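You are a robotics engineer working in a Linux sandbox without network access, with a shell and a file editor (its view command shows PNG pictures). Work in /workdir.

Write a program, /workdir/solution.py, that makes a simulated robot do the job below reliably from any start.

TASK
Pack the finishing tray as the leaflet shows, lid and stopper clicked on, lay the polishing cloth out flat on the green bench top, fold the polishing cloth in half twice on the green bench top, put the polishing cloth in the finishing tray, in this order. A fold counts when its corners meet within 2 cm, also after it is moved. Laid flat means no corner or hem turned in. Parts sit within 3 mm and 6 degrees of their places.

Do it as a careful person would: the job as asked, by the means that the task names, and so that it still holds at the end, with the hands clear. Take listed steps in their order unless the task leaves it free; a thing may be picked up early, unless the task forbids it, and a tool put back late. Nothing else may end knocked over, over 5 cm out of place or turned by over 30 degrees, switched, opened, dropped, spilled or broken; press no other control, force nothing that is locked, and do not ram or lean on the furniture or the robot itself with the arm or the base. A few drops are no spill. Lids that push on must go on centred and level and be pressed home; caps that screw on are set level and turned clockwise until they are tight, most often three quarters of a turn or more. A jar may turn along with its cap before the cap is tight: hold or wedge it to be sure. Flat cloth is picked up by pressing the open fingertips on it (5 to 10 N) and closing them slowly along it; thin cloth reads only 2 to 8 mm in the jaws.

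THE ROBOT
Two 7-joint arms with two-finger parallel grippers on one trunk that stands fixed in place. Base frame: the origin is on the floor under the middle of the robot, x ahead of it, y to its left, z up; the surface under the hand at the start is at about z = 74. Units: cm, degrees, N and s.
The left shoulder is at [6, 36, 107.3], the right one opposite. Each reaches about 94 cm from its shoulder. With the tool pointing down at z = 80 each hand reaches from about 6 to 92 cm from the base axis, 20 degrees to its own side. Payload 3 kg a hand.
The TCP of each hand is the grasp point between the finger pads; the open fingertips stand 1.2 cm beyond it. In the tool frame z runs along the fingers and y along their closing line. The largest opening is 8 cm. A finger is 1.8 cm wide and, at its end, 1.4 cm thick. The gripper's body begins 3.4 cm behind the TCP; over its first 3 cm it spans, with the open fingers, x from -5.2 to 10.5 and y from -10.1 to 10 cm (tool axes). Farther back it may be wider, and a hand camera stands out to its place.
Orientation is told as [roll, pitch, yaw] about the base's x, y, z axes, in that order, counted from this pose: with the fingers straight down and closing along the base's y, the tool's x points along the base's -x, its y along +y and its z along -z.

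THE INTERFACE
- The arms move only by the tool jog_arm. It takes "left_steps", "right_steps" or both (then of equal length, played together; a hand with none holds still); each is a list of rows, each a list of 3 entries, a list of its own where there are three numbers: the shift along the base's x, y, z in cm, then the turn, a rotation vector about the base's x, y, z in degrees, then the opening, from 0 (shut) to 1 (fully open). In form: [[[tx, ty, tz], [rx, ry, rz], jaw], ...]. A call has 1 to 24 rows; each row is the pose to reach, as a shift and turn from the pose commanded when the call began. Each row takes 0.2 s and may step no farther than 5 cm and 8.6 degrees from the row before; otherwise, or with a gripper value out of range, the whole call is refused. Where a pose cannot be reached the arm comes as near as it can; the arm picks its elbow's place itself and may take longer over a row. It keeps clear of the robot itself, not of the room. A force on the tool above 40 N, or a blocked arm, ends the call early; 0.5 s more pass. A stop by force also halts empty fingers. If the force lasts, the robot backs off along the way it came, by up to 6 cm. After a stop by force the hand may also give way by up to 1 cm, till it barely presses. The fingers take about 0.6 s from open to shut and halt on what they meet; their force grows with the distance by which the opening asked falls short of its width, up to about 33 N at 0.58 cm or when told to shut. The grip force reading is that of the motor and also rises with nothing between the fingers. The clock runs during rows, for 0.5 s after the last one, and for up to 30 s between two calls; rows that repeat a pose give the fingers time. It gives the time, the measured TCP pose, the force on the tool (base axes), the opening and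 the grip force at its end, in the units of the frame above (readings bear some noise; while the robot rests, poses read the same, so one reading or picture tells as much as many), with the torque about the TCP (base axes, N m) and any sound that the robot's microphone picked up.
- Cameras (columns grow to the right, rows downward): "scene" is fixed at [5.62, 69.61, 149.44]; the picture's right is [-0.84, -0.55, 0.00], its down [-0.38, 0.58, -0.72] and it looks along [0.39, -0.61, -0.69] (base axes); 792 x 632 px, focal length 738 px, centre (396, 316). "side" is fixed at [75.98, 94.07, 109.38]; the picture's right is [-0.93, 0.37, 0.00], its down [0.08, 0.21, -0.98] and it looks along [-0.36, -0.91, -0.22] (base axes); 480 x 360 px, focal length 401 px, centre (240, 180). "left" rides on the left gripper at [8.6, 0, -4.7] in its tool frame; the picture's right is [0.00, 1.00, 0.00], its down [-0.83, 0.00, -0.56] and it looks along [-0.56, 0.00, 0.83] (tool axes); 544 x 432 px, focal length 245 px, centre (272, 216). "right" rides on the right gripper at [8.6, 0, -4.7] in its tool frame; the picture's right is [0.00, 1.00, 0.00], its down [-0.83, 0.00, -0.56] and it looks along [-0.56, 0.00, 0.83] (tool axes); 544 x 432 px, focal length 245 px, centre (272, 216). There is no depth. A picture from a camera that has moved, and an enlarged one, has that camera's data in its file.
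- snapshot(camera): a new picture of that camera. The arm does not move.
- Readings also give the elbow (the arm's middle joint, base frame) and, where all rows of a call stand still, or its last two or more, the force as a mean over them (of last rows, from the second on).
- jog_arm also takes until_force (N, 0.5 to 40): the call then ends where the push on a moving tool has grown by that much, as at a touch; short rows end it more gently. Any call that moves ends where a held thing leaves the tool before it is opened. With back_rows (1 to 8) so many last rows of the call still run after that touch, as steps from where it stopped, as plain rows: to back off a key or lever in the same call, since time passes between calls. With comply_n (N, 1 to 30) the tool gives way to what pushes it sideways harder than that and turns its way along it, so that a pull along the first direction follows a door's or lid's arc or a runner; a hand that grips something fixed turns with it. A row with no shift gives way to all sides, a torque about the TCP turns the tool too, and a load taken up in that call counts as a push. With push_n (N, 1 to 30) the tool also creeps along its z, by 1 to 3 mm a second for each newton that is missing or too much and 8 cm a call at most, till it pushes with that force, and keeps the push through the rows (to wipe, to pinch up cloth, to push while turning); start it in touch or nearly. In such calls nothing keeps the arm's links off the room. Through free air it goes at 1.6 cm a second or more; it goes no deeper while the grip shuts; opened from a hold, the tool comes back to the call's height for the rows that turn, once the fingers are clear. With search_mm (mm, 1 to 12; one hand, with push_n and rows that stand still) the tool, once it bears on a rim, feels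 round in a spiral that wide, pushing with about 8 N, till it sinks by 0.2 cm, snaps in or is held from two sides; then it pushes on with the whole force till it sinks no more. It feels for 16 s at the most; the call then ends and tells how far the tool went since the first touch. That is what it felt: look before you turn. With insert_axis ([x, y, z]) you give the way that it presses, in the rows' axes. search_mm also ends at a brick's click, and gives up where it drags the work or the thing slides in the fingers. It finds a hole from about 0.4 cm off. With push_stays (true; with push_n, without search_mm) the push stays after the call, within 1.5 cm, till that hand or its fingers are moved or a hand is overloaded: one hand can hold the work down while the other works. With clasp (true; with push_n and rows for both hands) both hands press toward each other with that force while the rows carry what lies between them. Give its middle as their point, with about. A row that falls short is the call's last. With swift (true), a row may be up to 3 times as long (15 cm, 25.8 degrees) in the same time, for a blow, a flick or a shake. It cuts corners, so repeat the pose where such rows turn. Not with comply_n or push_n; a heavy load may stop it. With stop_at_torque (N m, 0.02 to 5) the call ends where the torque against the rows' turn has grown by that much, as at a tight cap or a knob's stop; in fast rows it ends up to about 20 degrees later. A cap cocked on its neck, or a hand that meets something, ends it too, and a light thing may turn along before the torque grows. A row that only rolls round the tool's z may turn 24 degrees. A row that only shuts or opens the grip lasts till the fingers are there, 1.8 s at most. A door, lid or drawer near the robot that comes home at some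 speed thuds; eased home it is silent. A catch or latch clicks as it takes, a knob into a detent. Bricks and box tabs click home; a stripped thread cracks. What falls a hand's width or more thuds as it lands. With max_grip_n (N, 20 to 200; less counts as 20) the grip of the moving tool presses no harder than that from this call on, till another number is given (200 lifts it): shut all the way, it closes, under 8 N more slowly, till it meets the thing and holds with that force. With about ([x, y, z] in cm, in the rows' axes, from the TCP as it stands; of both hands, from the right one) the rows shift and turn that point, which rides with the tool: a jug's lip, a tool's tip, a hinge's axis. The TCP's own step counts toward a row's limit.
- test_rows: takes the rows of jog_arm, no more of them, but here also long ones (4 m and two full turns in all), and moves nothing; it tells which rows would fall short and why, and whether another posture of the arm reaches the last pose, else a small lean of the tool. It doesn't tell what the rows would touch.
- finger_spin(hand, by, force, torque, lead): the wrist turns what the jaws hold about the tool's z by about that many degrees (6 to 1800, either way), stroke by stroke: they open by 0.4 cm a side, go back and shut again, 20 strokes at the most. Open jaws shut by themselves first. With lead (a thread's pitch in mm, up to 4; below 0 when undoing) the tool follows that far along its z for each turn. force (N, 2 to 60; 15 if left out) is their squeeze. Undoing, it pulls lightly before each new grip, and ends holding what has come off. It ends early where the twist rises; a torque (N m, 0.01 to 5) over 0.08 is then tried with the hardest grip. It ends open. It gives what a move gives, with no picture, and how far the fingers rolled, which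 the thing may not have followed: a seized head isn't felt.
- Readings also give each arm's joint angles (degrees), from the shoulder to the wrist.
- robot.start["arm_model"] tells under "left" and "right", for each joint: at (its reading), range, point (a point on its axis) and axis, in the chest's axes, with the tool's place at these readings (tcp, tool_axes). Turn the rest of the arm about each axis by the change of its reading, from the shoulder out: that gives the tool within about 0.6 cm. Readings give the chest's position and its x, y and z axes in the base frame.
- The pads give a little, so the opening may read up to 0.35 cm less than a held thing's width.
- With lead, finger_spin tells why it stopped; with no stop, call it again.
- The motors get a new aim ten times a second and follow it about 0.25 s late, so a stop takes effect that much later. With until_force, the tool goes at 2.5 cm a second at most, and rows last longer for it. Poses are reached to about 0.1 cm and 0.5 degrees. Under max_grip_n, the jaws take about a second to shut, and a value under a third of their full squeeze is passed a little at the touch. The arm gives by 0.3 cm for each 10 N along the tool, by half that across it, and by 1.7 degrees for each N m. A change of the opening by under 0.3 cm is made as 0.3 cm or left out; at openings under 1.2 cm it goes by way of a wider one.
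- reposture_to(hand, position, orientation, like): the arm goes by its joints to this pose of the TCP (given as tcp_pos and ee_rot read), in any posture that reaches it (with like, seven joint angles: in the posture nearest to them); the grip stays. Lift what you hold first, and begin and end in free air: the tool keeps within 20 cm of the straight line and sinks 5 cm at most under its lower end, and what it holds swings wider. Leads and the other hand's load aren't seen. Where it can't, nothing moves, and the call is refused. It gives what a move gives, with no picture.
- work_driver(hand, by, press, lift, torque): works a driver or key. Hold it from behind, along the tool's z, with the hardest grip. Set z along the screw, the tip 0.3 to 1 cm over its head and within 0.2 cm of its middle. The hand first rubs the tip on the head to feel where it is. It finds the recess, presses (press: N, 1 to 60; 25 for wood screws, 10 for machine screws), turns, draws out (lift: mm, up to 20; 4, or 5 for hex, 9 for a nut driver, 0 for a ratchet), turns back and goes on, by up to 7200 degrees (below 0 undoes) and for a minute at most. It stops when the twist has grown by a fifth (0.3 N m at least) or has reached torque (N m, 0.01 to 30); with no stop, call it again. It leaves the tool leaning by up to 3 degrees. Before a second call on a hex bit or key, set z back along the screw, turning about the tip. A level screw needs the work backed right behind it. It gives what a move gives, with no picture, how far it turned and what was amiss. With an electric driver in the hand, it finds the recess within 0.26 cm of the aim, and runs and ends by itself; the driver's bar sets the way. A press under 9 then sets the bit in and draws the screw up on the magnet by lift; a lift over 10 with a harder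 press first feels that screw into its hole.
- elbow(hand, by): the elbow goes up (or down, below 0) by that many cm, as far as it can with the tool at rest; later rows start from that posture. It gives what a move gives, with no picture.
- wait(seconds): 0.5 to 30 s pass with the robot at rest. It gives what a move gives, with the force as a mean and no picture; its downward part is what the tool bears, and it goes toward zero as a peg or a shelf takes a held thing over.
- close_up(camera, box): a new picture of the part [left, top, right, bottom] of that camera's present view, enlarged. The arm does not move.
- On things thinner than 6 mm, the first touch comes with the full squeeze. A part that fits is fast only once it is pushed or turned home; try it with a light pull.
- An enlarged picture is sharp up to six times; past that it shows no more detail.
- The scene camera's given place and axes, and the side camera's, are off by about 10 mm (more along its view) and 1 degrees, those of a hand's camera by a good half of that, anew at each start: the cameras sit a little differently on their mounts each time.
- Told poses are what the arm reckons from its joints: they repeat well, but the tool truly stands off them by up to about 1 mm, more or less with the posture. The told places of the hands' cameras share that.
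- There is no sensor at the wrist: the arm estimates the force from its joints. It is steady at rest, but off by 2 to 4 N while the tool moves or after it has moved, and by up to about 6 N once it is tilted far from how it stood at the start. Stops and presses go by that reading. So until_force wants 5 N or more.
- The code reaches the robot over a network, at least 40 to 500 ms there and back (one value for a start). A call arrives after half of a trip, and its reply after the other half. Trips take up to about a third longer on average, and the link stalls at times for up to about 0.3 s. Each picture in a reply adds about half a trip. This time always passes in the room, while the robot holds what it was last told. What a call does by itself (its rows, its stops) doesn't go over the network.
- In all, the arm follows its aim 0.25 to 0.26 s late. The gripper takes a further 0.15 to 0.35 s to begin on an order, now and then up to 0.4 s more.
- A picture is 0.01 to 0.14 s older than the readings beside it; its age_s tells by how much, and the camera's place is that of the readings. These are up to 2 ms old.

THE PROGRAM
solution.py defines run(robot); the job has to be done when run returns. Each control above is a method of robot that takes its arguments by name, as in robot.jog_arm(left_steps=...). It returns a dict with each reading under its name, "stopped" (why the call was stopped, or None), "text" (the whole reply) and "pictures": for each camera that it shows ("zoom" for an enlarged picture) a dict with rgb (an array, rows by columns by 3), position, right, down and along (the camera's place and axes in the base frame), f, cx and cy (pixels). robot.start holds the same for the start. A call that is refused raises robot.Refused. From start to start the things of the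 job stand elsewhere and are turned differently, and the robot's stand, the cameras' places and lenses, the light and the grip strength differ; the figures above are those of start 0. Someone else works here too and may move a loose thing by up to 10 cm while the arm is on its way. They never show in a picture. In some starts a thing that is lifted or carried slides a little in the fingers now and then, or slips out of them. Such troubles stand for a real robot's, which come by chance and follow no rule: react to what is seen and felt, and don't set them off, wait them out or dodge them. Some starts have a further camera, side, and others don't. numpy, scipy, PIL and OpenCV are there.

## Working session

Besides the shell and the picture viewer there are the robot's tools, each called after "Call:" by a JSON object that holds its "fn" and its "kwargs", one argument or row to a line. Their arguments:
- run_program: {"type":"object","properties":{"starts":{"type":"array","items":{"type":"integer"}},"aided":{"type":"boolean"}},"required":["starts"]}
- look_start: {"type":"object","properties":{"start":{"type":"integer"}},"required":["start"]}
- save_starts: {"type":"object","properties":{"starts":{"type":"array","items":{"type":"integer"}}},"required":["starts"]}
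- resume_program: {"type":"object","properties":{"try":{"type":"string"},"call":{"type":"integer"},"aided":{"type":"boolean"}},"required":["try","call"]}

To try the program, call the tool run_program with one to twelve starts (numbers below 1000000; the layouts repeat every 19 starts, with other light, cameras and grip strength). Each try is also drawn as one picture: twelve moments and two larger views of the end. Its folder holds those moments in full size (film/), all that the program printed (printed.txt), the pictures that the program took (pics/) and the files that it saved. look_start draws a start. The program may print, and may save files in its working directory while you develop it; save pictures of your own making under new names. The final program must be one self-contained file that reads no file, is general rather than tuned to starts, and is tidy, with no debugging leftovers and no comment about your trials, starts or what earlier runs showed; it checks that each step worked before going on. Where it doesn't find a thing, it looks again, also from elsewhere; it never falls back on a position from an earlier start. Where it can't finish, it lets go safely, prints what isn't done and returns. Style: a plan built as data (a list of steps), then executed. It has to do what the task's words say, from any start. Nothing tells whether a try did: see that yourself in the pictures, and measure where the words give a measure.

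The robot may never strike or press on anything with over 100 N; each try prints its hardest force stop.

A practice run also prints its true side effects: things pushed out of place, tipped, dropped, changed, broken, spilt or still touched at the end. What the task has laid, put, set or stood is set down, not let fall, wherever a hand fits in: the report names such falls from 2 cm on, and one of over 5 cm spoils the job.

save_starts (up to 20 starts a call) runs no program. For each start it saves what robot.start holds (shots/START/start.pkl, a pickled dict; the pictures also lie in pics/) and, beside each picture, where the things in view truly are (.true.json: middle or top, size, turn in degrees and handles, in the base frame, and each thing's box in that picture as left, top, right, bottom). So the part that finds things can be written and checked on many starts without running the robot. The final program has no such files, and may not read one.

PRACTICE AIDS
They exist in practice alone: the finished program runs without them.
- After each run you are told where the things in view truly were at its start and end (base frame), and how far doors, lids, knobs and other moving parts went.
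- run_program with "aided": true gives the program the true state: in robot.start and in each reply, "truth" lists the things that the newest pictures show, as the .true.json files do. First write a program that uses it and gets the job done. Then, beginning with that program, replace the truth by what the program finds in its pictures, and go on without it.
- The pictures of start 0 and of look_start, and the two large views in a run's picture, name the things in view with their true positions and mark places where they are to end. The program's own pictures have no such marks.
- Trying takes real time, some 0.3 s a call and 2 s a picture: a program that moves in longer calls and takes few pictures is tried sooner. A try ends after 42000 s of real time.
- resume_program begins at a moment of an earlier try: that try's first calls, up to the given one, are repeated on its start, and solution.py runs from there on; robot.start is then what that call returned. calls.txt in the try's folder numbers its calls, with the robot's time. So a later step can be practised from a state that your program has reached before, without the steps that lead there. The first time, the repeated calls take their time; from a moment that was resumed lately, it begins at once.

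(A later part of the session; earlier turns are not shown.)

View /workdir/v/a.png

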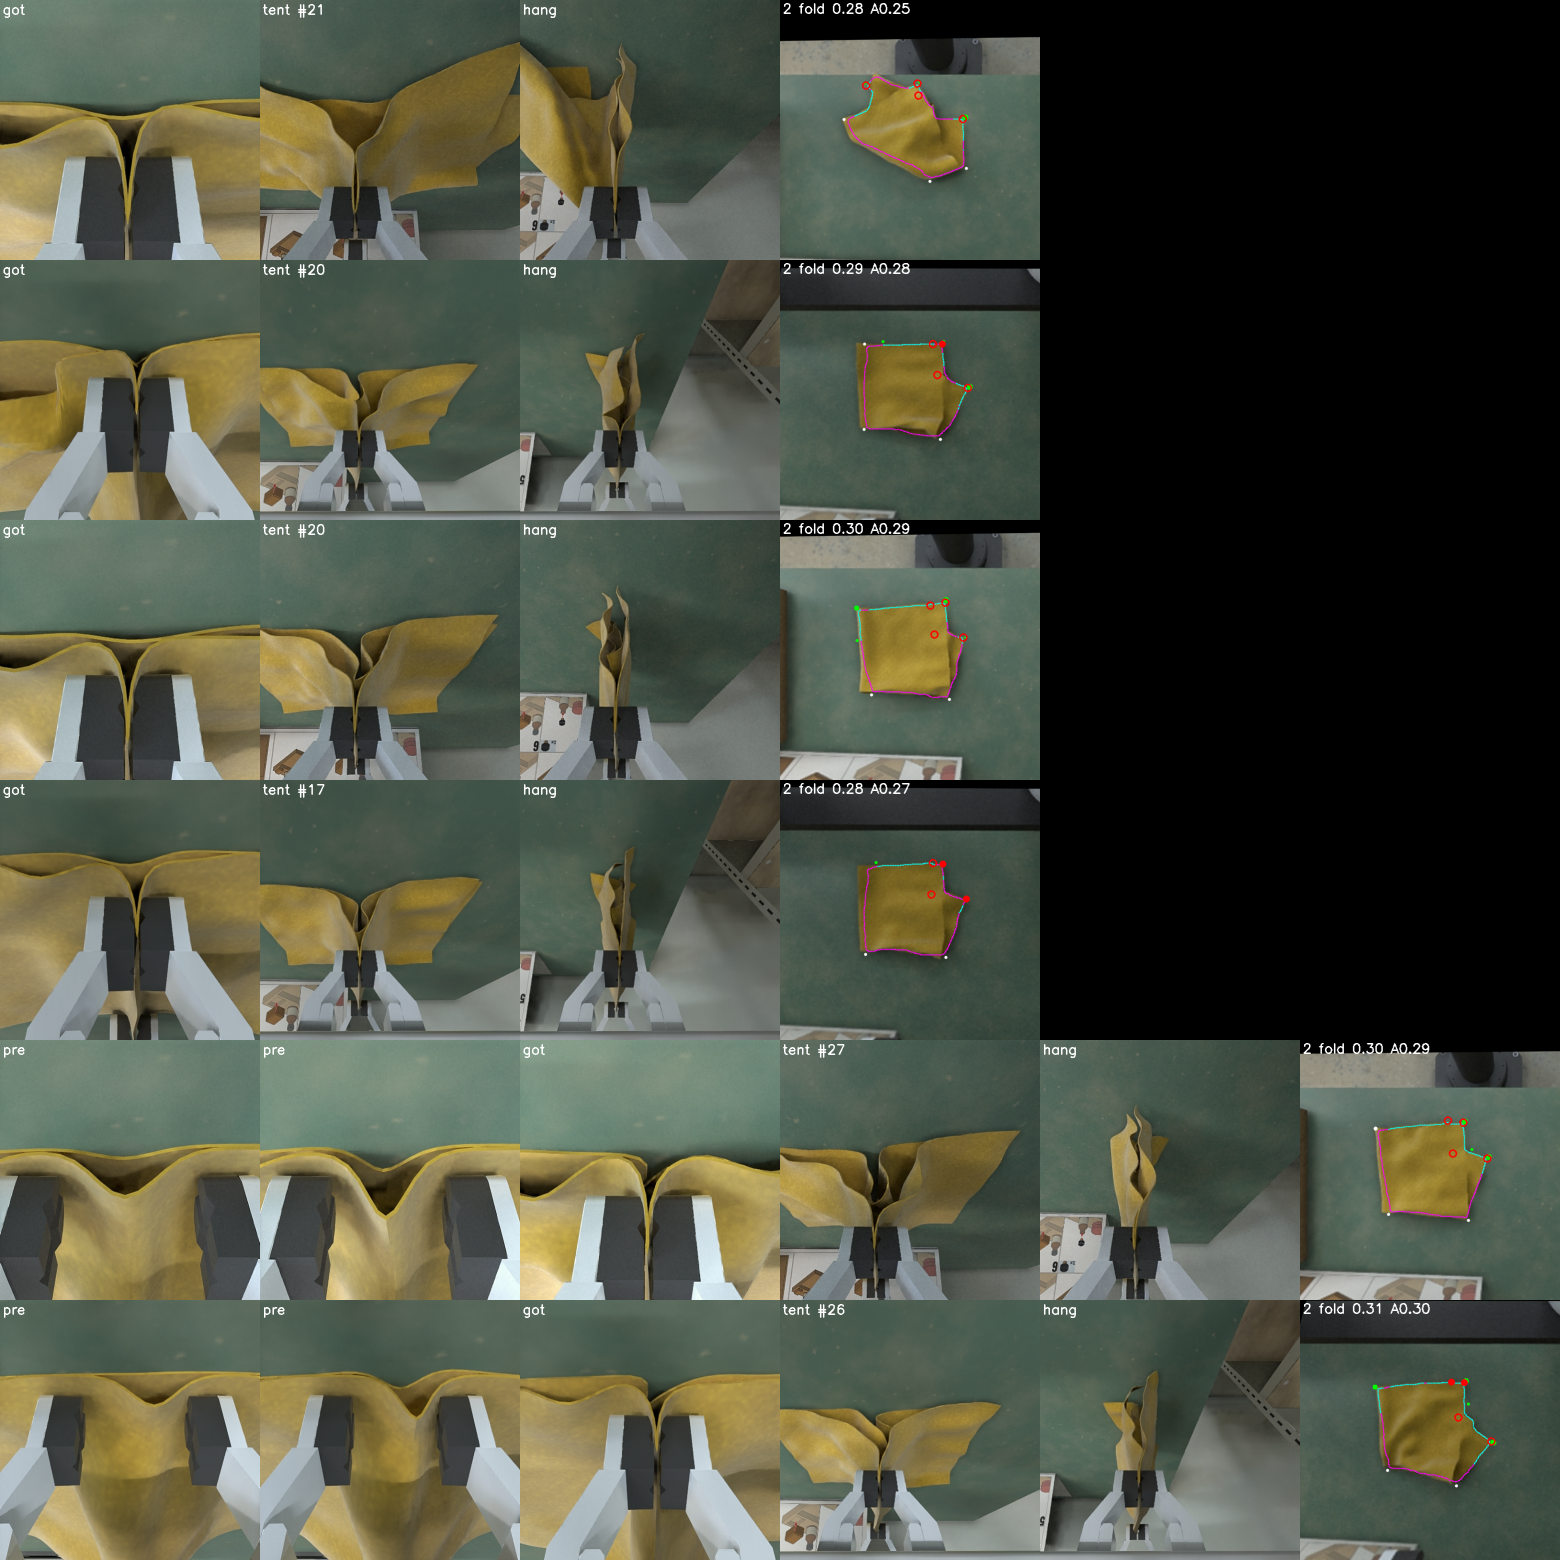

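```bash
cd /workdir && ls && wc -l src/* && cat src/i_fold*
```

```text
__pycache__
brief.sh
build.sh
crop.py
dev.py
ed.py
exp
folder.txt
last.py
last.sh
lg.sh
pics
runs
sheet.py
shots
show.sh
solution.py
src
src_old1
src_old2
src_old3
src_old4
src_old5
src_old6
src_old7
src_old8
src_old9
st1.py
st2.py
start0
t1.py
t10.py
t11.py
t12.py
t13.py
t14.py
t15.py
t16.py
t2.py
t3.py
t4.py
t5.py
t6.py
t7.py
t8.py
t9.py
v
variant.txt
variants.txt
    75 src/a_head.py
   201 src/b_rig.py
   101 src/c_see.py
   321 src/d_parts.py
   254 src/e_bench.py
   392 src/f_pack.py
   211 src/g_sheet.py
   429 src/h_cloth.py
   199 src/i_fold.py
    59 src/j_plan.py
  2242 total


# ---------------------------------------------------------------- folding and stowing the cloth

DRAG = 29.0
TAUT = 0.4
SPINE_OPENING = 4.6
SPINE_DEPTH = 2.3
SPINE_LIFTS = (0.0, 4.5, 6.5, 8.0)
FOUR_LAYERS = (0.265, 0.9)


@dataclass(frozen=True, eq=False)
class Fold:
    """The corners between which the crease runs, the way it is carried, how it is pinched, and the size that results."""
    sides: tuple
    way: np.ndarray
    opening: float
    force: float
    insets: dict
    pitches: tuple
    size: tuple


FIRST_FOLD = Fold(([2, 3], [0, 1]), AHEAD[:2], 4.3, 5.5, {"left": 1.3, "right": 1.3}, (-10, 0, 8, 15, 23, 30, 40), (16.8, 33.6))
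SECOND_FOLD = Fold(([1, 2], [0, 3]), -LEFTWARD[:2], 4.6, 6.0, {"left": 1.1, "right": 1.3}, (-12, -16, -20), (16.8, 16.6))


def roomy_y(x, distance):
    """The y at which the right hand, at this x, is that far from its shoulder."""
    return SHOULDER["right"][1] + np.sqrt(max(distance ** 2 - (x - SHOULDER["right"][0]) ** 2, 0.0))


class Folder(ClothHands):
    """Folds the flat cloth along lifted creases and draws it into the tray."""

    def __init__(self, site):
        super().__init__(site)
        self.tolerance = 0.8

    def check_size(self, size, fold):
        """Corners that do not meet make the folded cloth larger by half their distance."""
        excess = size - fold.size
        log("size", size.round(2), "excess", excess.round(2))
        if excess.max() > self.tolerance or excess.min() < -1.2:
            self.tolerance = min(self.tolerance + 0.1, 1.1)
            raise Trouble("the cloth's corners do not meet")

    def straddles(self, hand, middle, line, fold):
        """Pinches across the crease, where that meets the cloth's edge."""
        outward = SIDE[hand] * line
        spot = self.outline.rim(middle, outward) - fold.insets[hand] * outward
        for pitch in fold.pitches:
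            axes = tool(bearing(-outward), pitch)
            position = fingertips_at(spot, axes)
            yield Pinch(abs(pitch) / 30 + max(0.0, ROOMY - stretch(hand, position, axes)) ** 2, position, axes, fold.opening)

    def landing(self, fold):
        """Where the crease is to come down, so that the hands have room for the step after."""
        if fold is FIRST_FOLD:
            return np.array([self.back - 13.2, max(roomy_y(self.back - 27, 48.0), self.site.tray.foot[1] + 34)])
        bay = self.site.tray.point(CLOTH_BAY)
        return np.array([bay[0], max(roomy_y(bay[0], 44.0), bay[1] + 26)])

    def pinch_doubled(self, pinches, force):
        """Pinch up both layers at both ends of the crease; whether the hands hold them.

        The lower layer rises in the right fingers only while the left hand holds the spine up, taut against them.
        """
        rig, left, right = self.rig, pinches["left"], pinches["right"]
        if not self.touch(pinches):
            return False
        self.press({"right": [(0.0, right.opening)]}, force, push_stays=True)
        self.gather({"left": left}, force)
        span = left.position - right.position
        radius = np.linalg.norm(span) - 1.0
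        for low, high in zip(SPINE_LIFTS, SPINE_LIFTS[1:]):
            if low:
                rig.move("right", right.position + UP * 0.1, step=0.3)
                self.press({"right": [(0.0, width) for width in np.linspace(0, right.opening, 14)]}, force, push_stays=True)
            rig.follow({"left": [(left.position + UP * z + unit(span) * (np.sqrt(radius ** 2 - z ** 2) - radius), None, 0.0)
                                 for z in np.linspace(low, high, 8)]})
            self.gather({"right": right}, force)
            rig.follow({"right": [(right.position + UP * 1.0, None, 0.0)] * 2})
            log("pinched", *[rig.width(h) for h in pinches])
            if FOUR_LAYERS[0] < rig.width("right") < FOUR_LAYERS[1]:
                break
        rig.follow({h: [(pinch.position + UP * high, None, None)] for h, pinch in pinches.items()}, step=1.0)
        return all(map(self.holds, HANDS))

    def fold(self, fold):
        """Pinch up a ridge along the middle, lift it, and lay both halves down behind it."""
        rig, quad = self.rig, self.outline.quad()
        ends = [quad[side].mean(0) for side in fold.sides]
        line, landing, pole = unit(ends[0] - ends[1]), self.landing(fold), at(across(fold.way), 0)
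        pinches = best_pair(*(self.straddles(h, np.mean(ends, 0), line, fold) for h in HANDS))
        take = partial(self.pinch, together=True) if fold is FIRST_FOLD else self.pinch_doubled
        if not pinches or not take(pinches, fold.force):
            raise Trouble("the crease could not be pinched up")
        centre = np.mean([pinch.position for pinch in pinches.values()], 0)
        spin = turn(UP, wrap(bearing(fold.way) + 90 - bearing(line), 180))

        def path(*profile):
            legs = {h: [] for h in HANDS}
            for (h, pinch), (short, height, opening) in product(pinches.items(), profile):
                middle = np.maximum(landing - short * fold.way, [NEAREST_X, -np.inf])
                arm = spin @ at(pinch.position - centre, 0)
                position = at(middle, pinch.position[2] + height) + arm + TAUT * unit(arm)
                axes = turn(pole, self.lean(h, position, spin @ pinch.axes, pole)) @ spin @ pinch.axes
                legs[h].append((position, axes, opening / FULL_OPEN))
            return legs

        hang, free = (CLOTH_SIDE - fold.opening) / 2, fold.opening / 2 + 1
        lifted = path((DRAG, hang + 2, 0))
        rig.follow({h: [(pinches[h].position + UP * (hang - 2), None, None)] + lifted[h] for h in HANDS}, step=2.0)
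        rig.call("wait", seconds=1.0)
        rel(rig, "hang")
        rig.follow(path((DRAG - 1, hang + 0.8, 0), (12, hang - 2.2, 0), (7, hang - 5.5, 0), (1.5, 1.5, 0), (0, 0.6, 0)), step=1.6)
        rig.follow(path(*[(-opening / 2, 0.6, opening) for opening in np.minimum(np.arange(0.75, free + 2.5, 0.75), free)]))
        rig.follow(path((-free / 2, 9, free)), step=1.5)
        self.where = landing - 7 * fold.way
        tag("fold")
        self.check_size(extent(self.look().edge), fold)

    def in_tray(self):
        """Look down into the tray; points of the cloth in and round its bay."""
        site = self.site
        view, bay = site.view_tray(), site.tray.point(CLOTH_BAY, BAY_FLOOR + 0.8)
        grid = Grid(bay[:2] - 20, bay[:2] + 20, 0.125)
        points = grid.points(bay[2])
        cloth = (view.sample(cloth_pixels(view)[0], points) > 0.5) & (site.ground(points)[..., 2] < bay[2])
        keep(self.rig, view, bay, "tray")
        return grid.world(np.argwhere(largest(ndimage.binary_opening(cloth, np.ones((5, 5))))))

    def spine_pinch(self, pitch):
        """A pinch whose inner finger stays on the folded cloth while the outer one sweeps all its layers up."""
        corners = self.outline.quad()[:2]
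        outward = across(unit(corners[0] - corners[1]))
        axes = turn(at(across(outward), 0), 3.0) @ tool(bearing(outward) + 90, pitch)
        spot = self.outline.rim(self.outline.centre - 0.7 * AHEAD[:2], outward) - (SPINE_DEPTH - SPINE_OPENING / 2) * outward
        position = at(fingertips_at(spot, axes), BENCH_Z + 0.05 + finger_drop(axes, SPINE_OPENING))
        return Pinch(0.0, position, axes, SPINE_OPENING, drift=-0.465 * at(outward, 0))

    def stow(self):
        """Draw the folded cloth by its spine over the rim and into the tray's bay."""
        rig, site = self.rig, self.site
        self.in_tray()
        bay, inward = site.tray.point(CLOTH_BAY, BAY_FLOOR), -site.tray.axes[:, 1]
        profile = [bay + along * inward + UP * height for along, height in ((-16, 4.5), (-4, 4.0), (3, 2.5), (6, 0.8))]
        pitch = next((p for p in (0, 5, 10, 15) if all(stretch("right", point + UP * TIP, tool(0, p)) > NEAREST + 0.5
                                                       for point in profile)), 20)
        for _ in range(3):
            site.park("left")
            if self.pinch({"right": self.spine_pinch(pitch)}):
                break
            self.release(["right"])
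            self.check_size(extent(self.look().edge), SECOND_FOLD)
        else:
            raise Trouble("the folded cloth could not be pinched up")
        axes = tool(site.tray.yaw, pitch)
        rel(rig, "swept")
        rig.follow({"right": [(point + UP * tip_height(axes), axes, None) for point in profile]}, step=1.5)
        end = rig.pos("right")
        rig.follow({"right": [(end + inward * opening / 2, None, opening / FULL_OPEN) for opening in (1, 2, 3, 3, 3)]
                    + [(end + 1.5 * inward + UP * 6, None, None)]}, step=1.5)
        cloth = self.in_tray()
        if not len(cloth) or not site.in_bay(cloth, -0.5).all():
            raise Trouble("the cloth is not inside the tray's bay")
        self.check_size(extent(cloth), SECOND_FOLD)

    def retrieve(self, cloth):
        """Pinch the cloth up out of the tray and set it down on the bench."""
        rig, site = self.rig, self.site
        spot = cloth[np.argmin(np.linalg.norm(cloth - cloth.mean(0), axis=1))]
        axes = tool(0, self.lean("right", at(spot, 86.0), tool()))
        if not self.pinch({"right": Pinch(0.0, fingertips_at(spot, axes) + UP * BAY_FLOOR, axes, SPINE_OPENING)}):
            raise Trouble("the cloth could not be taken out of the tray")
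        high, low = at(self.middle + [8, -14], HANG_Z), at(self.middle + [0, 8], BENCH_Z + 4)
        rig.follow({"right": [(at([high[0], spot[1] + 6], 100), tool(), None), (high, None, None), (low, None, None)]}, step=2.5)
        self.release(["right"])
        self.where = self.middle

    def lay_flat(self):
        """Spread the cloth on the bench, wherever an earlier step has left it."""
        if self.outline is not None:
            cloth = self.in_tray()
            cloth = cloth[self.site.in_bay(cloth, 5.5)]
            if len(cloth) > 500:
                self.retrieve(cloth)
        self.spread()

    def let_go(self):
        """After a failed step, lower what the hands still hold of the cloth, and open them."""
        rig, hands = self.rig, [h for h in HANDS if self.holds(h)]
        if hands:
            rig.follow({h: [(np.minimum(rig.pos(h), self.site.ground(rig.pos(h)) + UP * 5), None, None)] for h in hands},
                       step=1.0, until_force=10.0)
            self.release(hands)
        self.site.lift_hands()
```

```bash
cd /workdir && cat src/h_cloth* && cat exp/e9.py && cat variants.txt
```

```text
# ---------------------------------------------------------------- handling the cloth

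PINCH_OPENING = 4.2
EAR_OPENING = 3.6
PINCH_FORCE = 7.0
FINGER_STEP = 0.34
LEAST_FORCE = 3.2
ROOMY = 35.0
HANG_Z = 117.0
NEAREST_X = 16.0
LEAN_BACK = 15.0
ROUNDS = 30


@dataclass
class Pinch:
    """A pose for the open fingertips on the cloth, and how far inside the hem that is."""
    cost: float
    position: np.ndarray
    axes: np.ndarray
    opening: float = PINCH_OPENING
    inside: float = 0.0
    drift: np.ndarray = 0.0


@dataclass
class Lift:
    """Pinches for both hands on one hem; once that is swung square, the hands lay it away (1) or toward (-1) the robot."""
    cost: float
    pinches: dict
    spin: float
    way: int


def fingertips_at(xy, axes):
    """The TCP's position when the fingertips rest on the cloth at this point."""
    return at(xy - TIP * axes[:2, 2], BENCH_Z + 0.1 + tip_height(axes))


def finger_drop(axes, opening):
    """How far the TCP stands above the lower of the opened fingers."""
    return tip_height(axes) + (opening / 2 + 1.4) * abs(axes[2, 1])


def best_pair(left, right):
    """The cheapest two of these pinches that the hands can make at once, as {hand: pinch}; empty if there are none."""
    for a, b in sorted(product(left, right), key=lambda pair: pair[0].cost + pair[1].cost):
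        if arms_apart((a.position, a.axes), (b.position, b.axes)):
            return {"left": a, "right": b}
    return {}


class ClothHands:
    """Looking at the cloth, pinching it up and laying it down."""

    def __init__(self, site):
        self.site, self.rig = site, site.rig
        self.where = self.outline = None
        self.tare, self.missed = {}, []

    @property
    def front(self):
        return self.site.bench[0][0]

    @property
    def lane(self):
        return max(0.0, self.site.tray.foot[1] + 38)

    @property
    def back(self):
        leaflet = self.site.leaflet
        return np.interp([self.lane - 18, self.lane + 18], leaflet[:, 1], leaflet[:, 0]).min()

    @property
    def middle(self):
        """Where the cloth is laid out: between the bench's edge and the leaflet, and not too near the shoulders."""
        return np.array([max((self.front + self.back) / 2, min(38.5, self.back - 18)), self.lane])

    def look(self):
        """Measure the cloth from four pictures."""
        site = self.site
        if self.where is None:
            self.where = site.heap[:, :2].mean(0) if len(site.heap) else self.middle
            site.heap = np.zeros((0, 3))
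        x, y = min(self.where[0], 56.0), float(np.clip(self.where[1], -8, 14))
        views = [view for back, z, pitch in ((0, 119, 21), (18, 117, -2)) for view in site.views_from(
            {h: eye_pose([max(x - back, 22), y + 18 * SIDE[h], z], 0, pitch) for h in HANDS})]
        self.outline = Outline(views, site)
        self.where = self.outline.centre
        note(self.rig, views, self.outline)
        return self.outline

    def poses_at(self, hand, xy, yaws, opening, margin=0.8):
        """The ways in which the hand can set its fingertips down here with one of these yaws."""
        obstacles, found = self.site.obstacles(), []
        obstacles = obstacles[np.linalg.norm(obstacles[:, :2] - xy, axis=1) < 35]
        for yaw in yaws:
            for pitch in (0, 15, -15, 30):
                axes = tool(yaw, pitch)
                position = fingertips_at(xy, axes)
                cramped = max(0.0, ROOMY - stretch(hand, position, axes))
                if (cramped < 6.0 and reachable(hand, position, axes)
                        and (not len(obstacles) or clearance(obstacles, position, axes, opening) > margin)):
                    cost = abs(pitch) / 30 + abs(twist(hand, position, axes) + 10) / 150 + cramped / 2
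                    found.append(Pinch(cost, position, axes, opening))
        return found

    def pinches(self, hand, anchor, inward, margin=0.1):
        """Pinches near this anchor that have both fingertips that far inside the cloth, best first."""
        outline, target, found = self.outline, anchor.point, []
        offsets = Grid((-8, -8), (8, 8), 0.2).points(0)[..., :2].reshape(-1, 2)
        offsets = offsets[outline.depth(target + offsets @ [inward, across(inward)]) > 0.8 + margin]
        centres = target + offsets @ [inward, across(inward)]
        again = any(np.linalg.norm(target - xy) < 7 for xy in self.missed)
        opening, overlap = PINCH_OPENING + 0.8 * again, 0.8 if anchor.corner > 0.7 and not again and margin < 1 else 1.5
        spans = np.array([[x, side * y] for side in (1, -1) for x in (-0.9, 0.9) for y in (0.8, opening / 2, opening / 2 + overlap)])
        shunned = sum(2.0 * (np.linalg.norm(centres - xy, axis=1) < 1.5) for xy in self.missed)
        for yaw in bearing(inward) + np.arange(-67.5, 91, 22.5):
            prints = centres[:, None] + spans @ [heading(yaw), heading(yaw + 90)]
            cost = (np.abs(offsets) @ [0.6, 0.35] + 1.2 * np.maximum(outline.height(prints).max(1) - LOW, 0)
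                    + shunned + 100 * ((outline.depth(prints) < margin) | ~self.site.open_bench(prints)).any(1))
            if cost.min(initial=100) < 100:
                best = int(np.argmin(cost))
                inside = offsets[best, 0] + opening / 2 * abs(heading(yaw + 90) @ inward)
                found += [Pinch(pose.cost + cost[best], pose.position, pose.axes, opening, inside)
                          for pose in self.poses_at(hand, centres[best], (yaw, yaw + 180), opening)]
        return sorted(found, key=lambda pinch: pinch.cost)

    def lean(self, hand, position, axes, line=LEFTWARD, wish=0.0):
        """The angle nearest to the wish at which the tool can lean about this line, for the arm's reach and the leaflet's sake."""
        backdrop = self.site.backdrop()
        return next((a for a in sorted(np.arange(-45, 46, 7.5), key=lambda a: abs(a - wish - 0.1))
                     if NEAREST + 1.0 < stretch(hand, position, turn(line, a) @ axes) < FARTHEST
                     and clearance(backdrop, position, turn(line, a) @ axes, PINCH_OPENING) > 0.8), wish)

    def lifts(self, first, second, top_only):
        """The best way to lift the cloth by two anchors for each way of sharing them between the hands.

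        Fingertips that keep off the edge take the top layer only, which opens a doubled cloth.
        """
        outline, span = self.outline, np.linalg.norm(second.point - first.point)
        if (outline.centre - first.point) @ across(second.point - first.point) < 0:
            first, second = second, first
        inward, promise = across(unit(second.point - first.point)), outline.promise(first, second)
        for way, ends in ((-1, (first, second)), (1, (second, first))):
            spin = wrap(90 - bearing(ends[0].point - ends[1].point))
            if abs(spin) > 115:
                continue
            options = {h: [] for h in HANDS}
            for h, end in zip(HANDS, ends):
                for pinch in self.pinches(h, end, inward, 1.5 if top_only and end.angle > 65 else 0.1):
                    yaw = yaw_of(h, pinch.axes) + spin
                    if -185 < SIDE[h] * yaw < 50 and len(options[h]) < 24:
                        pinch.cost += abs(wrap(yaw + 90, 180)) / (10 if promise > 0.8 else 60)
                        options[h].append(pinch)
            pinches = best_pair(*options.values())
            if pinches:
                cost = sum(pinch.cost for pinch in pinches.values()) + abs(spin) / 90 - 40 * promise
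                yield Lift(cost - 2 * way * (outline.openness > 0.8), pinches, spin, way)

    def best_lift(self, top_only):
        outline, best = self.outline, None
        pairs = [pair for pair in combinations(outline.anchors(), 2) if np.linalg.norm(pair[0].point - pair[1].point) > 12.5]
        for pair in sorted(pairs, key=lambda pair: -outline.promise(*pair))[:12]:
            if best is not None and 4 - 40 * outline.promise(*pair) > best.cost:
                break
            best = min(filter(None, [best, *self.lifts(*pair, top_only)]), key=lambda lift: lift.cost, default=None)
        return best

    def take_tare(self):
        self.tare = {h: float(np.clip(self.rig.force(h)[2], -2.5, 2.5)) for h in HANDS}

    def touch(self, pinches):
        """Set the fingertips down on the cloth; whether they got to their places."""
        rig, legs = self.rig, {}
        mark(rig, pinches)
        for h, pinch in pinches.items():
            wide, jaw = at(pinch.position[:2] + [-3, 6 * SIDE[h] * (len(pinches) - 1)], 101.0), pinch.opening / FULL_OPEN
            legs[h] = [((rig.pos(h) + wide) / 2, between(h, rig.axes(h), pinch.axes, 0.5), jaw), (wide, pinch.axes, jaw),
                       (at(pinch.position, 85.0), pinch.axes, jaw)]
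        rig.follow(legs)
        rig.raise_elbows()
        rig.follow({h: [(pinch.position + UP * 1.5, pinch.axes, None)] for h, pinch in pinches.items()}, step=1.5)
        if any(np.linalg.norm(rig.pos(h) - pinch.position - UP * 1.5) > 0.7 for h, pinch in pinches.items()):
            return False
        self.take_tare()
        return all(self.lower(h, pinch) for h, pinch in pinches.items())

    def lower(self, hand, pinch):
        """Go down to the first touch, with the elbow higher if a joint is at its end; whether the fingertips got there."""
        for _ in range(3):
            felt = self.rig.move(hand, pinch.position + UP * 0.05, pinch.axes, step=0.3, until_force=6.0)["stopped"]
            if felt or np.linalg.norm(self.rig.pos(hand) - pinch.position) < 0.6:
                return True
            self.rig.call("elbow", hand=hand, by=10)
        return False

    def press(self, strokes, force=PINCH_FORCE, **options):
        """Keep the fingertips pressed down through {hand: [(shift, opening), ...]}; a tightly folded arm presses less."""
        rig, tare = self.rig, max(self.tare[h] for h in strokes)
        gentle = min(np.interp(stretch(h, rig.pos(h), rig.axes(h)), (31.5, 34, 38), (LEAST_FORCE, 6.0, 14.0)) + self.tare[h]
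                     for h in strokes)
        force = max(min(force + tare, gentle), LEAST_FORCE + tare, 1.0)
        return rig.follow({h: [(rig.pos(h) + shift + 0.02 * (k % 2) * rig.axes(h)[:, 0], None, width / FULL_OPEN)
                               for k, (shift, width) in enumerate(stroke[:1] * 3 + stroke)]
                           for h, stroke in strokes.items()}, push_n=force, **options)

    def rise(self, height, hands=HANDS):
        self.rig.follow({h: [(self.rig.pos(h) + UP * height, None, None)] for h in hands}, step=1.5)

    def gather(self, pinches, force):
        """Close the pressed fingertips along the cloth, going on more gently after a stop by force."""
        rig = self.rig
        for _ in range(4):
            widths = {h: rig.width(h) for h in pinches}
            shut = np.r_[0, np.linspace(0, 1, int(max(widths.values()) / FINGER_STEP) + 1), 1, 1, 1]
            stopped = self.press({h: [(before * width * pinches[h].drift, (1 - now) * width) for before, now in zip(shut, shut[1:])]
                                  for h, width in widths.items()}, force)["stopped"]
            if not stopped:
                break
            if "force" in stopped:
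                force = max(force / 2, LEAST_FORCE)

    def pinch(self, pinches, force=PINCH_FORCE, together=False):
        """Pinch the cloth up; whether every hand holds it."""
        rig = self.rig
        if self.touch(pinches):
            for group in [pinches] if together else [{h: pinches[h]} for h in pinches]:
                self.gather(group, force)
            log("pinch", *["%s stretch %.0f tare %.1f z %.2f w %.2f" % (h, stretch(h, rig.pos(h), rig.axes(h)), self.tare[h], rig.pos(h)[2] - pinches[h].position[2], rig.width(h)) for h in pinches])
            rig.follow({h: [(rig.pos(h) + UP * 2.5, None, 0.0)] for h in pinches}, step=1.5)
            log("pinched", *[rig.width(h) for h in pinches])
        missed = [pinch.position[:2] for h, pinch in pinches.items() if not self.holds(h)]
        self.missed = missed and self.missed + missed
        return not missed

    def holds(self, hand):
        return 0.08 < self.rig.width(hand) < 1.8

    def release(self, hands=HANDS, opening=PINCH_OPENING):
        """Open the hands just over the bench, and lift them."""
        rig, jaw = self.rig, opening / FULL_OPEN
        low = {h: at(rig.pos(h), max(rig.pos(h)[2], BENCH_Z + 0.6 + finger_drop(rig.axes(h), opening))) for h in hands}
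        rig.follow({h: [(low[h], None, jaw / 2), (None, None, jaw), (None, None, jaw), (None, None, jaw),
                        (low[h] + UP * 8, None, None)] for h in hands}, step=2.0)

    def trail(self):
        """Lift the cloth by a corner or tip and draw it far along the bench, so that its lowest corner trails."""
        rig, site, outline = self.rig, self.site, self.outline
        for anchor in sorted(outline.anchors(), key=lambda anchor: anchor.angle - 100 * (anchor.corner + anchor.hem)):
            options = self.pinches("left", anchor, anchor.inward)
            if options:
                break
        else:
            raise Trouble("no edge of the cloth is within reach")
        site.park("right")
        if not self.pinch({"left": options[0]}):
            return self.release(["left"])
        x = float(np.clip(self.back - 18, 39, 52))
        end = np.array([x, min(site.bench[1][1] - 6, 40.0), BENCH_Z + 2.5])
        start, axes = np.array([x, max(site.tray.foot[1] + 20, end[1] - 58), 119.0]), tool(-90, -35)
        while stretch("left", start, axes) > FARTHEST - 2:
            start[1] += 1.0
        here = rig.pos("left")
        rig.follow({"left": [(at((here + [x, here[1], 0]) / 2, 100), None, None),
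                             (np.array([x, min(here[1], 15), 121]), between("left", rig.axes("left"), tool(-90), 0.5), None),
                             (start, axes, None), (start + [0, 12, -7], None, None),
                             (end + [0, -8, 2], tool(-90), None), (end, None, None)]}, step=3.5)
        self.release(["left"])
        self.where = end[:2] - [0, 22]

    def hang(self, lift):
        """Lift the hem, swing it square and pull it taut; the distance between the hands."""
        rig = self.rig
        held = {h: rig.pos(h) for h in HANDS}
        centre, gap = (held["left"] + held["right"]) / 2, np.linalg.norm(held["left"] - held["right"])
        top = at(self.middle, HANG_Z)
        rig.follow({h: [(at((centre + top) / 2 + turn(UP, lift.spin / 2) @ (held[h] - centre), 100),
                         turn(UP, lift.spin / 2) @ rig.axes(h), None),
                        (top + [0, SIDE[h] * gap / 2, 0], turn(UP, lift.spin) @ rig.axes(h), None)] for h in HANDS}, step=2.5)
        rig.raise_elbows()
        for _ in range(3):
            taut = rig.follow({h: [(rig.pos(h) + [0, np.clip(21 - gap / 2, 0.5, 5.5) * SIDE[h], 0], None, None)] for h in HANDS},
                              step=0.25, until_force=5.0)["stopped"]
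            gap = np.linalg.norm(rig.pos("left") - rig.pos("right"))
            if taut or gap > 41 or not all(map(self.holds, HANDS)):
                break
        rel(rig, "hang gap %.1f" % gap, picture=True)
        return gap - 0.3

    def lay(self, lift, gap):
        """Lower the hanging cloth while drawing it along, so that it comes down from its lower hem on.

        On the way out, the bench's edge strokes open what is turned under.
        """
        rig, way = self.rig, lift.way
        square = gap > 27 and all(abs(rig.axes(h)[0, 1]) > 0.9 for h in HANDS) and (way > 0 or self.front > 26)
        length = CLOTH_SIDE - np.mean([pinch.inside for pinch in lift.pinches.values()])
        start = max(self.front - 4, NEAREST_X) if way > 0 else self.back - 1
        end = self.middle[0] + way * (min(length, 28.5) - CLOTH_SIDE / 2 - 3.0 - square)
        sags = ((0, 6), (5, 10), (12, 15), (18, 18)) if way > 0 else ((0, -1), (3, 2), (10, 7), (17, 14.5))
        profile = [(start - way, HANG_Z - BENCH_Z - TIP, 0), *[(start + way * run, length - sag, 0) for run, sag in sags],
                   (end - 6 * way, 6.5, LEAN_BACK), (end, 2.5, LEAN_BACK), (end - 0.7 * way, 1.0, LEAN_BACK),
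                   (end - 0.7 * way, 0.5, LEAN_BACK)]
        paths = {h: [] for h in HANDS}
        for h, (x, height, lean) in product(HANDS, profile):
            upright = tool(yaw_of(h, rig.axes(h))) if gap > 22 else rig.axes(h)
            position = np.array([x, self.middle[1] + SIDE[h] * gap / 2, BENCH_Z + TIP + height])
            axes = turn(LEFTWARD, self.lean(h, position, upright, wish=-way * lean * (gap > 22))) @ upright
            paths[h].append((position + UP * (finger_drop(axes, 0.3) - TIP), axes, None))
        rig.follow({h: paths[h][:1] for h in HANDS}, step=2.5)
        rig.call("wait", seconds=1.0)
        rig.follow({h: paths[h][1:-2] for h in HANDS}, step=2.0)
        rig.follow({h: paths[h][-2:] for h in HANDS}, step=0.7)
        if square:
            self.draw_hem_out(way)
        else:
            self.slip_out()
        self.where = self.middle

    def draw_hem_out(self, way):
        """Let go of the hem with the front fingers pressed on it, so that it cannot fall back or curl under."""
        rig, legs = self.rig, {}
        self.take_tare()
        for h in HANDS:
            axes = turn(LEFTWARD, 4.0 * way) @ tool(yaw_of(h, rig.axes(h)))
            legs[h] = [(fingertips_at((rig.pos(h) + TIP * rig.axes(h)[:, 2])[:2], axes) + UP * 0.15, axes, None)]
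        rig.follow(legs, step=0.3, swing=5.0)
        pull = np.clip(self.back - 8.8 - max(rig.pos(h)[0] for h in HANDS), 0, 2.5)
        stroke = [(0.0, width) for width in np.linspace(0, 6.6, 12)] + [(run, 6.6) for run in np.linspace(0, pull, 8)]
        self.press({h: [(AHEAD * way * run + UP * 0.035 * width, width) for run, width in stroke] for h in HANDS}, 4.5)
        self.rise(8)

    def slip_out(self):
        """Open the hands a little and take them out sideways."""
        rig, jaw = self.rig, 2.0 / FULL_OPEN
        low = {h: rig.pos(h) + UP * abs(rig.axes(h)[2, 1]) for h in HANDS}
        rig.follow({h: [(low[h], None, jaw)] * 3 + [(low[h] + LEFTWARD * SIDE[h] * 3, None, jaw)] for h in HANDS}, step=1.0)
        self.release()

    def fingertips_on(self, hand, xy):
        """The poses in which the shut fingers can press on this point."""
        return self.poses_at(hand, xy, (0, -90 * SIDE[hand], 180), 0.0) if self.site.open_bench(xy, 0.7) else []

    def smooth(self):
        """Press a fingertip on each corner of the slackest hem and draw them out; whether there was one to do."""
        quad, frame, out = self.outline.quad(), self.outline.frame(), self.outline.lying_out()
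        centre = np.clip(frame.mean(0), self.middle - [0.5, 20], self.middle + [0.5, 20])
        spin = turn(UP, np.clip(bearing(frame[1] - frame[0]), -2, 2))[:2, :2]
        shifts = (centre + (CLOTH_SIDE / 2 + 0.3) * CORNERS @ spin.T - quad) * out[:, None]
        needs = (shifts * CORNERS).max(1)
        spots = np.where(out[:, None], quad - 1.5 * CORNERS, frame - 6.0 * CORNERS)
        for pair in sorted(([2, 1], [3, 0], [2, 3], [0, 1]), key=lambda pair: (sum(pair) != 3) - needs[pair].max()):
            pinches = best_pair(*(self.fingertips_on(h, spots[k]) for h, k in zip(HANDS, pair)))
            if needs[pair].max() > 0.8 and pinches:
                outward = CORNERS[pair].mean(0)
                strokes = shifts[pair] - np.outer(np.minimum(shifts[pair] @ outward, 0), outward)
                log("smooth", pair, strokes.round(1).tolist())
                if self.touch(pinches):
                    self.press({h: [(share * at(stroke, 0), 0.0) for share in np.linspace(0, 1, 12)]
                                for h, stroke in zip(HANDS, strokes)}, LEAST_FORCE)
                self.rise(6)
                tag("smooth")
                return True
        return False

    def open_ear(self, k):
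        """Brush this turned-in corner out and bend its crease the other way, while the other hand holds the cloth."""
        rig, frame, options = self.rig, self.outline.frame(), []
        outward = unit(frame[k] - frame.mean(0))
        for hand, held in product(HANDS, ((k + 1) % 4, k - 1)):
            yaws = bearing(outward) + np.add.outer((90, -90), (0, 15, -15, 30, -30)).ravel()
            poses = {hand: self.poses_at(hand, frame[k] - 2.8 * outward, yaws, EAR_OPENING, 0.2),
                     OTHER[hand]: self.fingertips_on(OTHER[hand], frame[held] - 5 * CORNERS[held])}
            for pose in poses[hand]:
                pose.cost += 3 * abs(pose.axes[2, 0]) + abs(pose.axes[:2, 0] @ outward)
                pose.position -= at(6 * outward, 0)
            options += [(hand, pinches) for pinches in [best_pair(poses["left"], poses["right"])] if pinches]
        if not options:
            return
        hand, pinches = min(options, key=lambda option: sum(pinch.cost for pinch in option[1].values()))
        if self.touch(pinches):
            start = pinches[hand].position + UP * 0.15
            rig.follow({OTHER[hand]: [(None, None, None)] * 4}, push_n=LEAST_FORCE + 0.5, push_stays=True)
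            rig.follow({hand: [(start, None, None), (start + at(6 * outward, 0), None, None)]}, step=0.6)
            self.press({hand: [(0.0, EAR_OPENING - less) for less in np.r_[np.linspace(0, 2, 6), np.linspace(2, 0, 6), 0, 0]]})
        self.rise(6)
        tag("ear %d" % k)

    def finish(self):
        """Smooth the cloth and open its ears, for as long as that promises to make it flat; whether it is."""
        opened = []
        for _ in range(7):
            if self.outline.is_flat() or not self.outline.is_open():
                break
            ears = np.flatnonzero(~self.outline.lying_out() & (self.outline.overhang < 0))
            if (len(ears) and self.outline.openness > 0.95) or not self.smooth():
                if not len(ears) or opened.count(ears[0]) > 1:
                    break
                self.open_ear(ears[0])
                opened.append(ears[0])
            self.look()
        return self.outline.is_flat()

    def spread(self):
        """Work the cloth open, each time lifting it by the two points that promise most, until it lies flat."""
        widest, stalled = 0.0, 0
        for _ in range(ROUNDS):
            self.look()
            if self.finish():
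                return
            outline = self.outline
            stalled = 0 if outline.openness > min(widest + 0.04, 0.75) else stalled + 1
            widest = max(widest, outline.openness)
            liftable = stalled < 4 and outline.centre[0] < self.back - 6
            lift = self.best_lift(stalled % 2 == 1 and not self.missed) if liftable else None
            if lift is None:
                tag("trail")
                widest = 0.0
                self.trail()
            elif self.pinch(lift.pinches):
                tag(("away" if lift.way > 0 else "toward") + " %.0f" % lift.cost)
                self.lay(lift, self.hang(lift))
            else:
                tag("miss")
                self.release()
        raise Trouble("the cloth does not lie flat")
import dataclasses
def stage(rig, tag, pic=False):
    im = cv2.resize(rig.look("right").rgb[:, 112:544], (521, 521)); cv2.putText(im, tag, (5, 28), 0, 0.9, (255, 255, 255), 2)
    if pic: shot(rig, im)
    C = np.array(truth(rig, "polishing cloth")["own_corners"]); d = C - C.mean(0)
    log("STAGE %-10s" % tag, "dy", d[:, 1].round(1), "dx", d[:, 0].round(1), "z", (C[:, 2] - 74).round(1), "spread %.1f" % max(np.linalg.norm(a - b) for a in C for b in C))
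def probe(ch, tag, h="right", r=3.5):
    rig = ch.rig
    im = rig.close_look(h, at(rig.pos(h), 74.3), r).rgb
    im = cv2.resize(im, (521, 521)); cv2.putText(im, tag, (5, 28), 0, 0.9, (255, 255, 255), 2); shot(rig, im)
    stage(rig, tag)
def slow(self, hand, force, ws):
    self.press({hand: [(0.0, w) for w in ws]}, force, push_stays=True)
def bared(self, pinches, force, order="arc", lift=4.5, pre=(), f=None):
    rig, left, right = self.rig, pinches["left"], pinches["right"]
    along = unit(left.position - right.position)
    log("touch", self.touch(pinches))
    if order == "arc":
        self.press({"right": [(0.0, right.opening)]}, force, push_stays=True)
        self.gather({"left": left}, force)
        radius = np.linalg.norm(left.position - right.position) - 1.0
        rig.follow({"left": [(left.position + UP * z + along * (np.sqrt(radius ** 2 - z ** 2) - radius), None, 0.0) for z in np.linspace(0, lift, 8)]})
        for ws in pre: slow(self, "right", f or force, ws); probe(self, "pre")
        self.gather({"right": right}, f or force)
    elif order == "both": self.gather(pinches, f or force)
    else:
        for h in order: self.gather({h: pinches[h]}, force)
    rig.follow({"right": [(right.position + UP * 1.0, None, 0.0)] * 2}); probe(self, "got")
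    log("pinched", *[rig.width(h) for h in pinches])
    rig.follow({h: [(pinch.position + UP * z + TAUT * SIDE[h] * along * (z > 5), None, None) for z in (4.5, 7)] for h, pinch in pinches.items()}, step=1.0)
P = dict(
now=[(29,16.3),(28,15.1),(12,12.1),(7,8.8),(1.5,1.5),(0,.6)],
mid=[(29,16.3),(28,14.5),(21,12),(8,9.5),(2,1.5),(0,.6)],
low=[(29,16.3),(28,14.5),(22,12),(17,8),(12,1.5),(0,.6)],
tips=[(29,16.3),(28,14.5),(23,13),(10,12),(5.5,8.5),(1,1.5),(0,.6)],
bob=[(29,16.3),(28,14.5),(22,12),(18,9),(16,12),(12,8.5),(10,11.5),(6,7),(5,9),(1,1.5),(0,.6)],
tilt=[(29,16.3,-30),(28,14.5,-30),(21,12,-38),(8,9.5,-45),(2,5,-40),(0,3,-25),(0,.6)],
t40=[(29,16.3,-30),(28,14.5,-30),(21,12,-38),(8,9.5,-38),(2,5,-38),(0,3.2,-38)],
t30=[(29,16.3,-30),(28,15.1,-30),(12,12.1,-30),(7,8.8,-30),(1.5,2.5,-30),(0,1.8,-30)],
half=[(29,16.3),(28,14.5),(21,12),(4,9.5)],
)
def fold2(self, profs=(), bias=0.0, pats=(), drags=(), bare=None, **k):
    fold = dataclasses.replace(SECOND_FOLD, **k)
    rig, quad = self.rig, self.outline.quad()
    ends = [quad[side].mean(0) for side in fold.sides]
    line, landing, pole = unit(ends[0] - ends[1]), self.landing(fold), at(across(fold.way), 0)
    pinches = best_pair(*(self.straddles(h, np.mean(ends, 0) - bias * fold.way, line, fold) for h in HANDS))
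    bared(self, pinches, fold.force, **bare) if bare else self.pinch_doubled(pinches, fold.force); stage(rig, "tent #%d" % rig.n, True)
    dump("door", dict(view=(raw(rig.look("right")), rig.correction["right"]), pos=rig.pos("right"), axes=rig.axes("right")))
    centre = np.mean([pinch.position for pinch in pinches.values()], 0)
    spin = turn(UP, wrap(bearing(fold.way) + 90 - bearing(line), 180))
    extra = [0.8]
    def path(*profile, opening=lambda short: 0):
        legs = {h: [] for h in HANDS}
        for (h, pinch), (short, height, *wish) in product(pinches.items(), profile):
            middle = np.maximum(landing - short * fold.way, [NEAREST_X, -np.inf])
            arm = at(pinch.position - centre, 0)
            position = at(middle, pinch.position[2] + height) + spin @ (arm + unit(arm) * extra[0] / 2)
            axes = turn(pole, self.lean(h, position, spin @ pinch.axes, pole, *[-w for w in wish])) @ spin @ pinch.axes
            legs[h].append((position, axes, opening(short) / 8))
        return legs
    rig.follow({h: [(pinches[h].position + UP * 12, None, None)] for h in HANDS}, step=2.0)
    for k, (name, pull, step) in enumerate(profs):
        prof = P[name] if isinstance(name, str) else name; name = name if isinstance(name, str) else "own"
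        extra[0] = pull
        rig.follow(path(*[(prof[0][0] / 2, 15)][:k], prof[0]), step=2.0)
        rig.call("wait", seconds=1.0); stage(rig, "hang", not k)
        rig.follow(path(*prof[1:]), step=step); stage(rig, " " + name)
    free = fold.opening / 2 + 1
    rig.follow(path(*[(-o / 2, *prof[-1][1:]) for o in np.minimum(np.arange(0.75, free + 2.5, 0.75), free)], opening=lambda s: -2 * s))
    rig.follow(path((-free / 2, 9, *prof[-1][2:]), opening=lambda s: -2 * s), step=1.5)
    self.where = landing - 7 * fold.way; tag("fold"); self.look(); stage(rig, "END #%d" % rig.n)
    for prof in drags:
        self.site.park("left"); self.pinch({"right": self.spine_pinch(0)}); stage(rig, "swept", True)
        p0 = at(rig.pos("right"), BENCH_Z + TIP)
        for run, z in prof:
            rig.follow({"right": [(p0 + [0, -run, z], tool(0), None)]}, step=1.5); stage(rig, "drag %d" % run)
        end = rig.pos("right")
        rig.follow({"right": [(end - LEFTWARD * o / 2, None, o / FULL_OPEN) for o in (1, 2, 3, 3, 3)] + [(end - 1.5 * LEFTWARD + UP * 6, None, None)]}, step=1.5)
        tag("fold"); self.look(); stage(rig, "END2")
    self.site.park("left")
    corner = self.outline.frame()[3]; axes = tool(0); out = np.array([-1, 1.0])
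    for start, end, force in pats:
        self.touch({"right": Pinch(0, fingertips_at(corner - start * out, axes) + UP * 0.3, axes, 0.0)})
        self.press({"right": [(at((start - end) * s * out, 0), 0.0) for s in np.linspace(0, 1, 12)]}, force)
        stage(rig, "pressed", True)
        self.rise(5, ["right"]); rig.call("wait", seconds=2.0); stage(rig, "patted", True)
def run(robot):
    V = eval(open("/workdir/variants.txt").read()); folder, v = V[variant() % len(V)]
    rig, site, pk = resume(robot, folder)
    ch = Folder(site); ch.where = ch.middle; ch.look()
    try: fold2(ch, **v)
    except Trouble as e: log("TROUBLE", e)
[(f,dict(profs=[("now",.8,1.6)],bare=b)) for b in (dict(order="arc"),dict(order="both"),dict(pre=[[4.6,4.25,3.9,3.9,3.9],[3.9,3.55,3.2,3.2]])) for f in ("134_start3","134_start7")]
```

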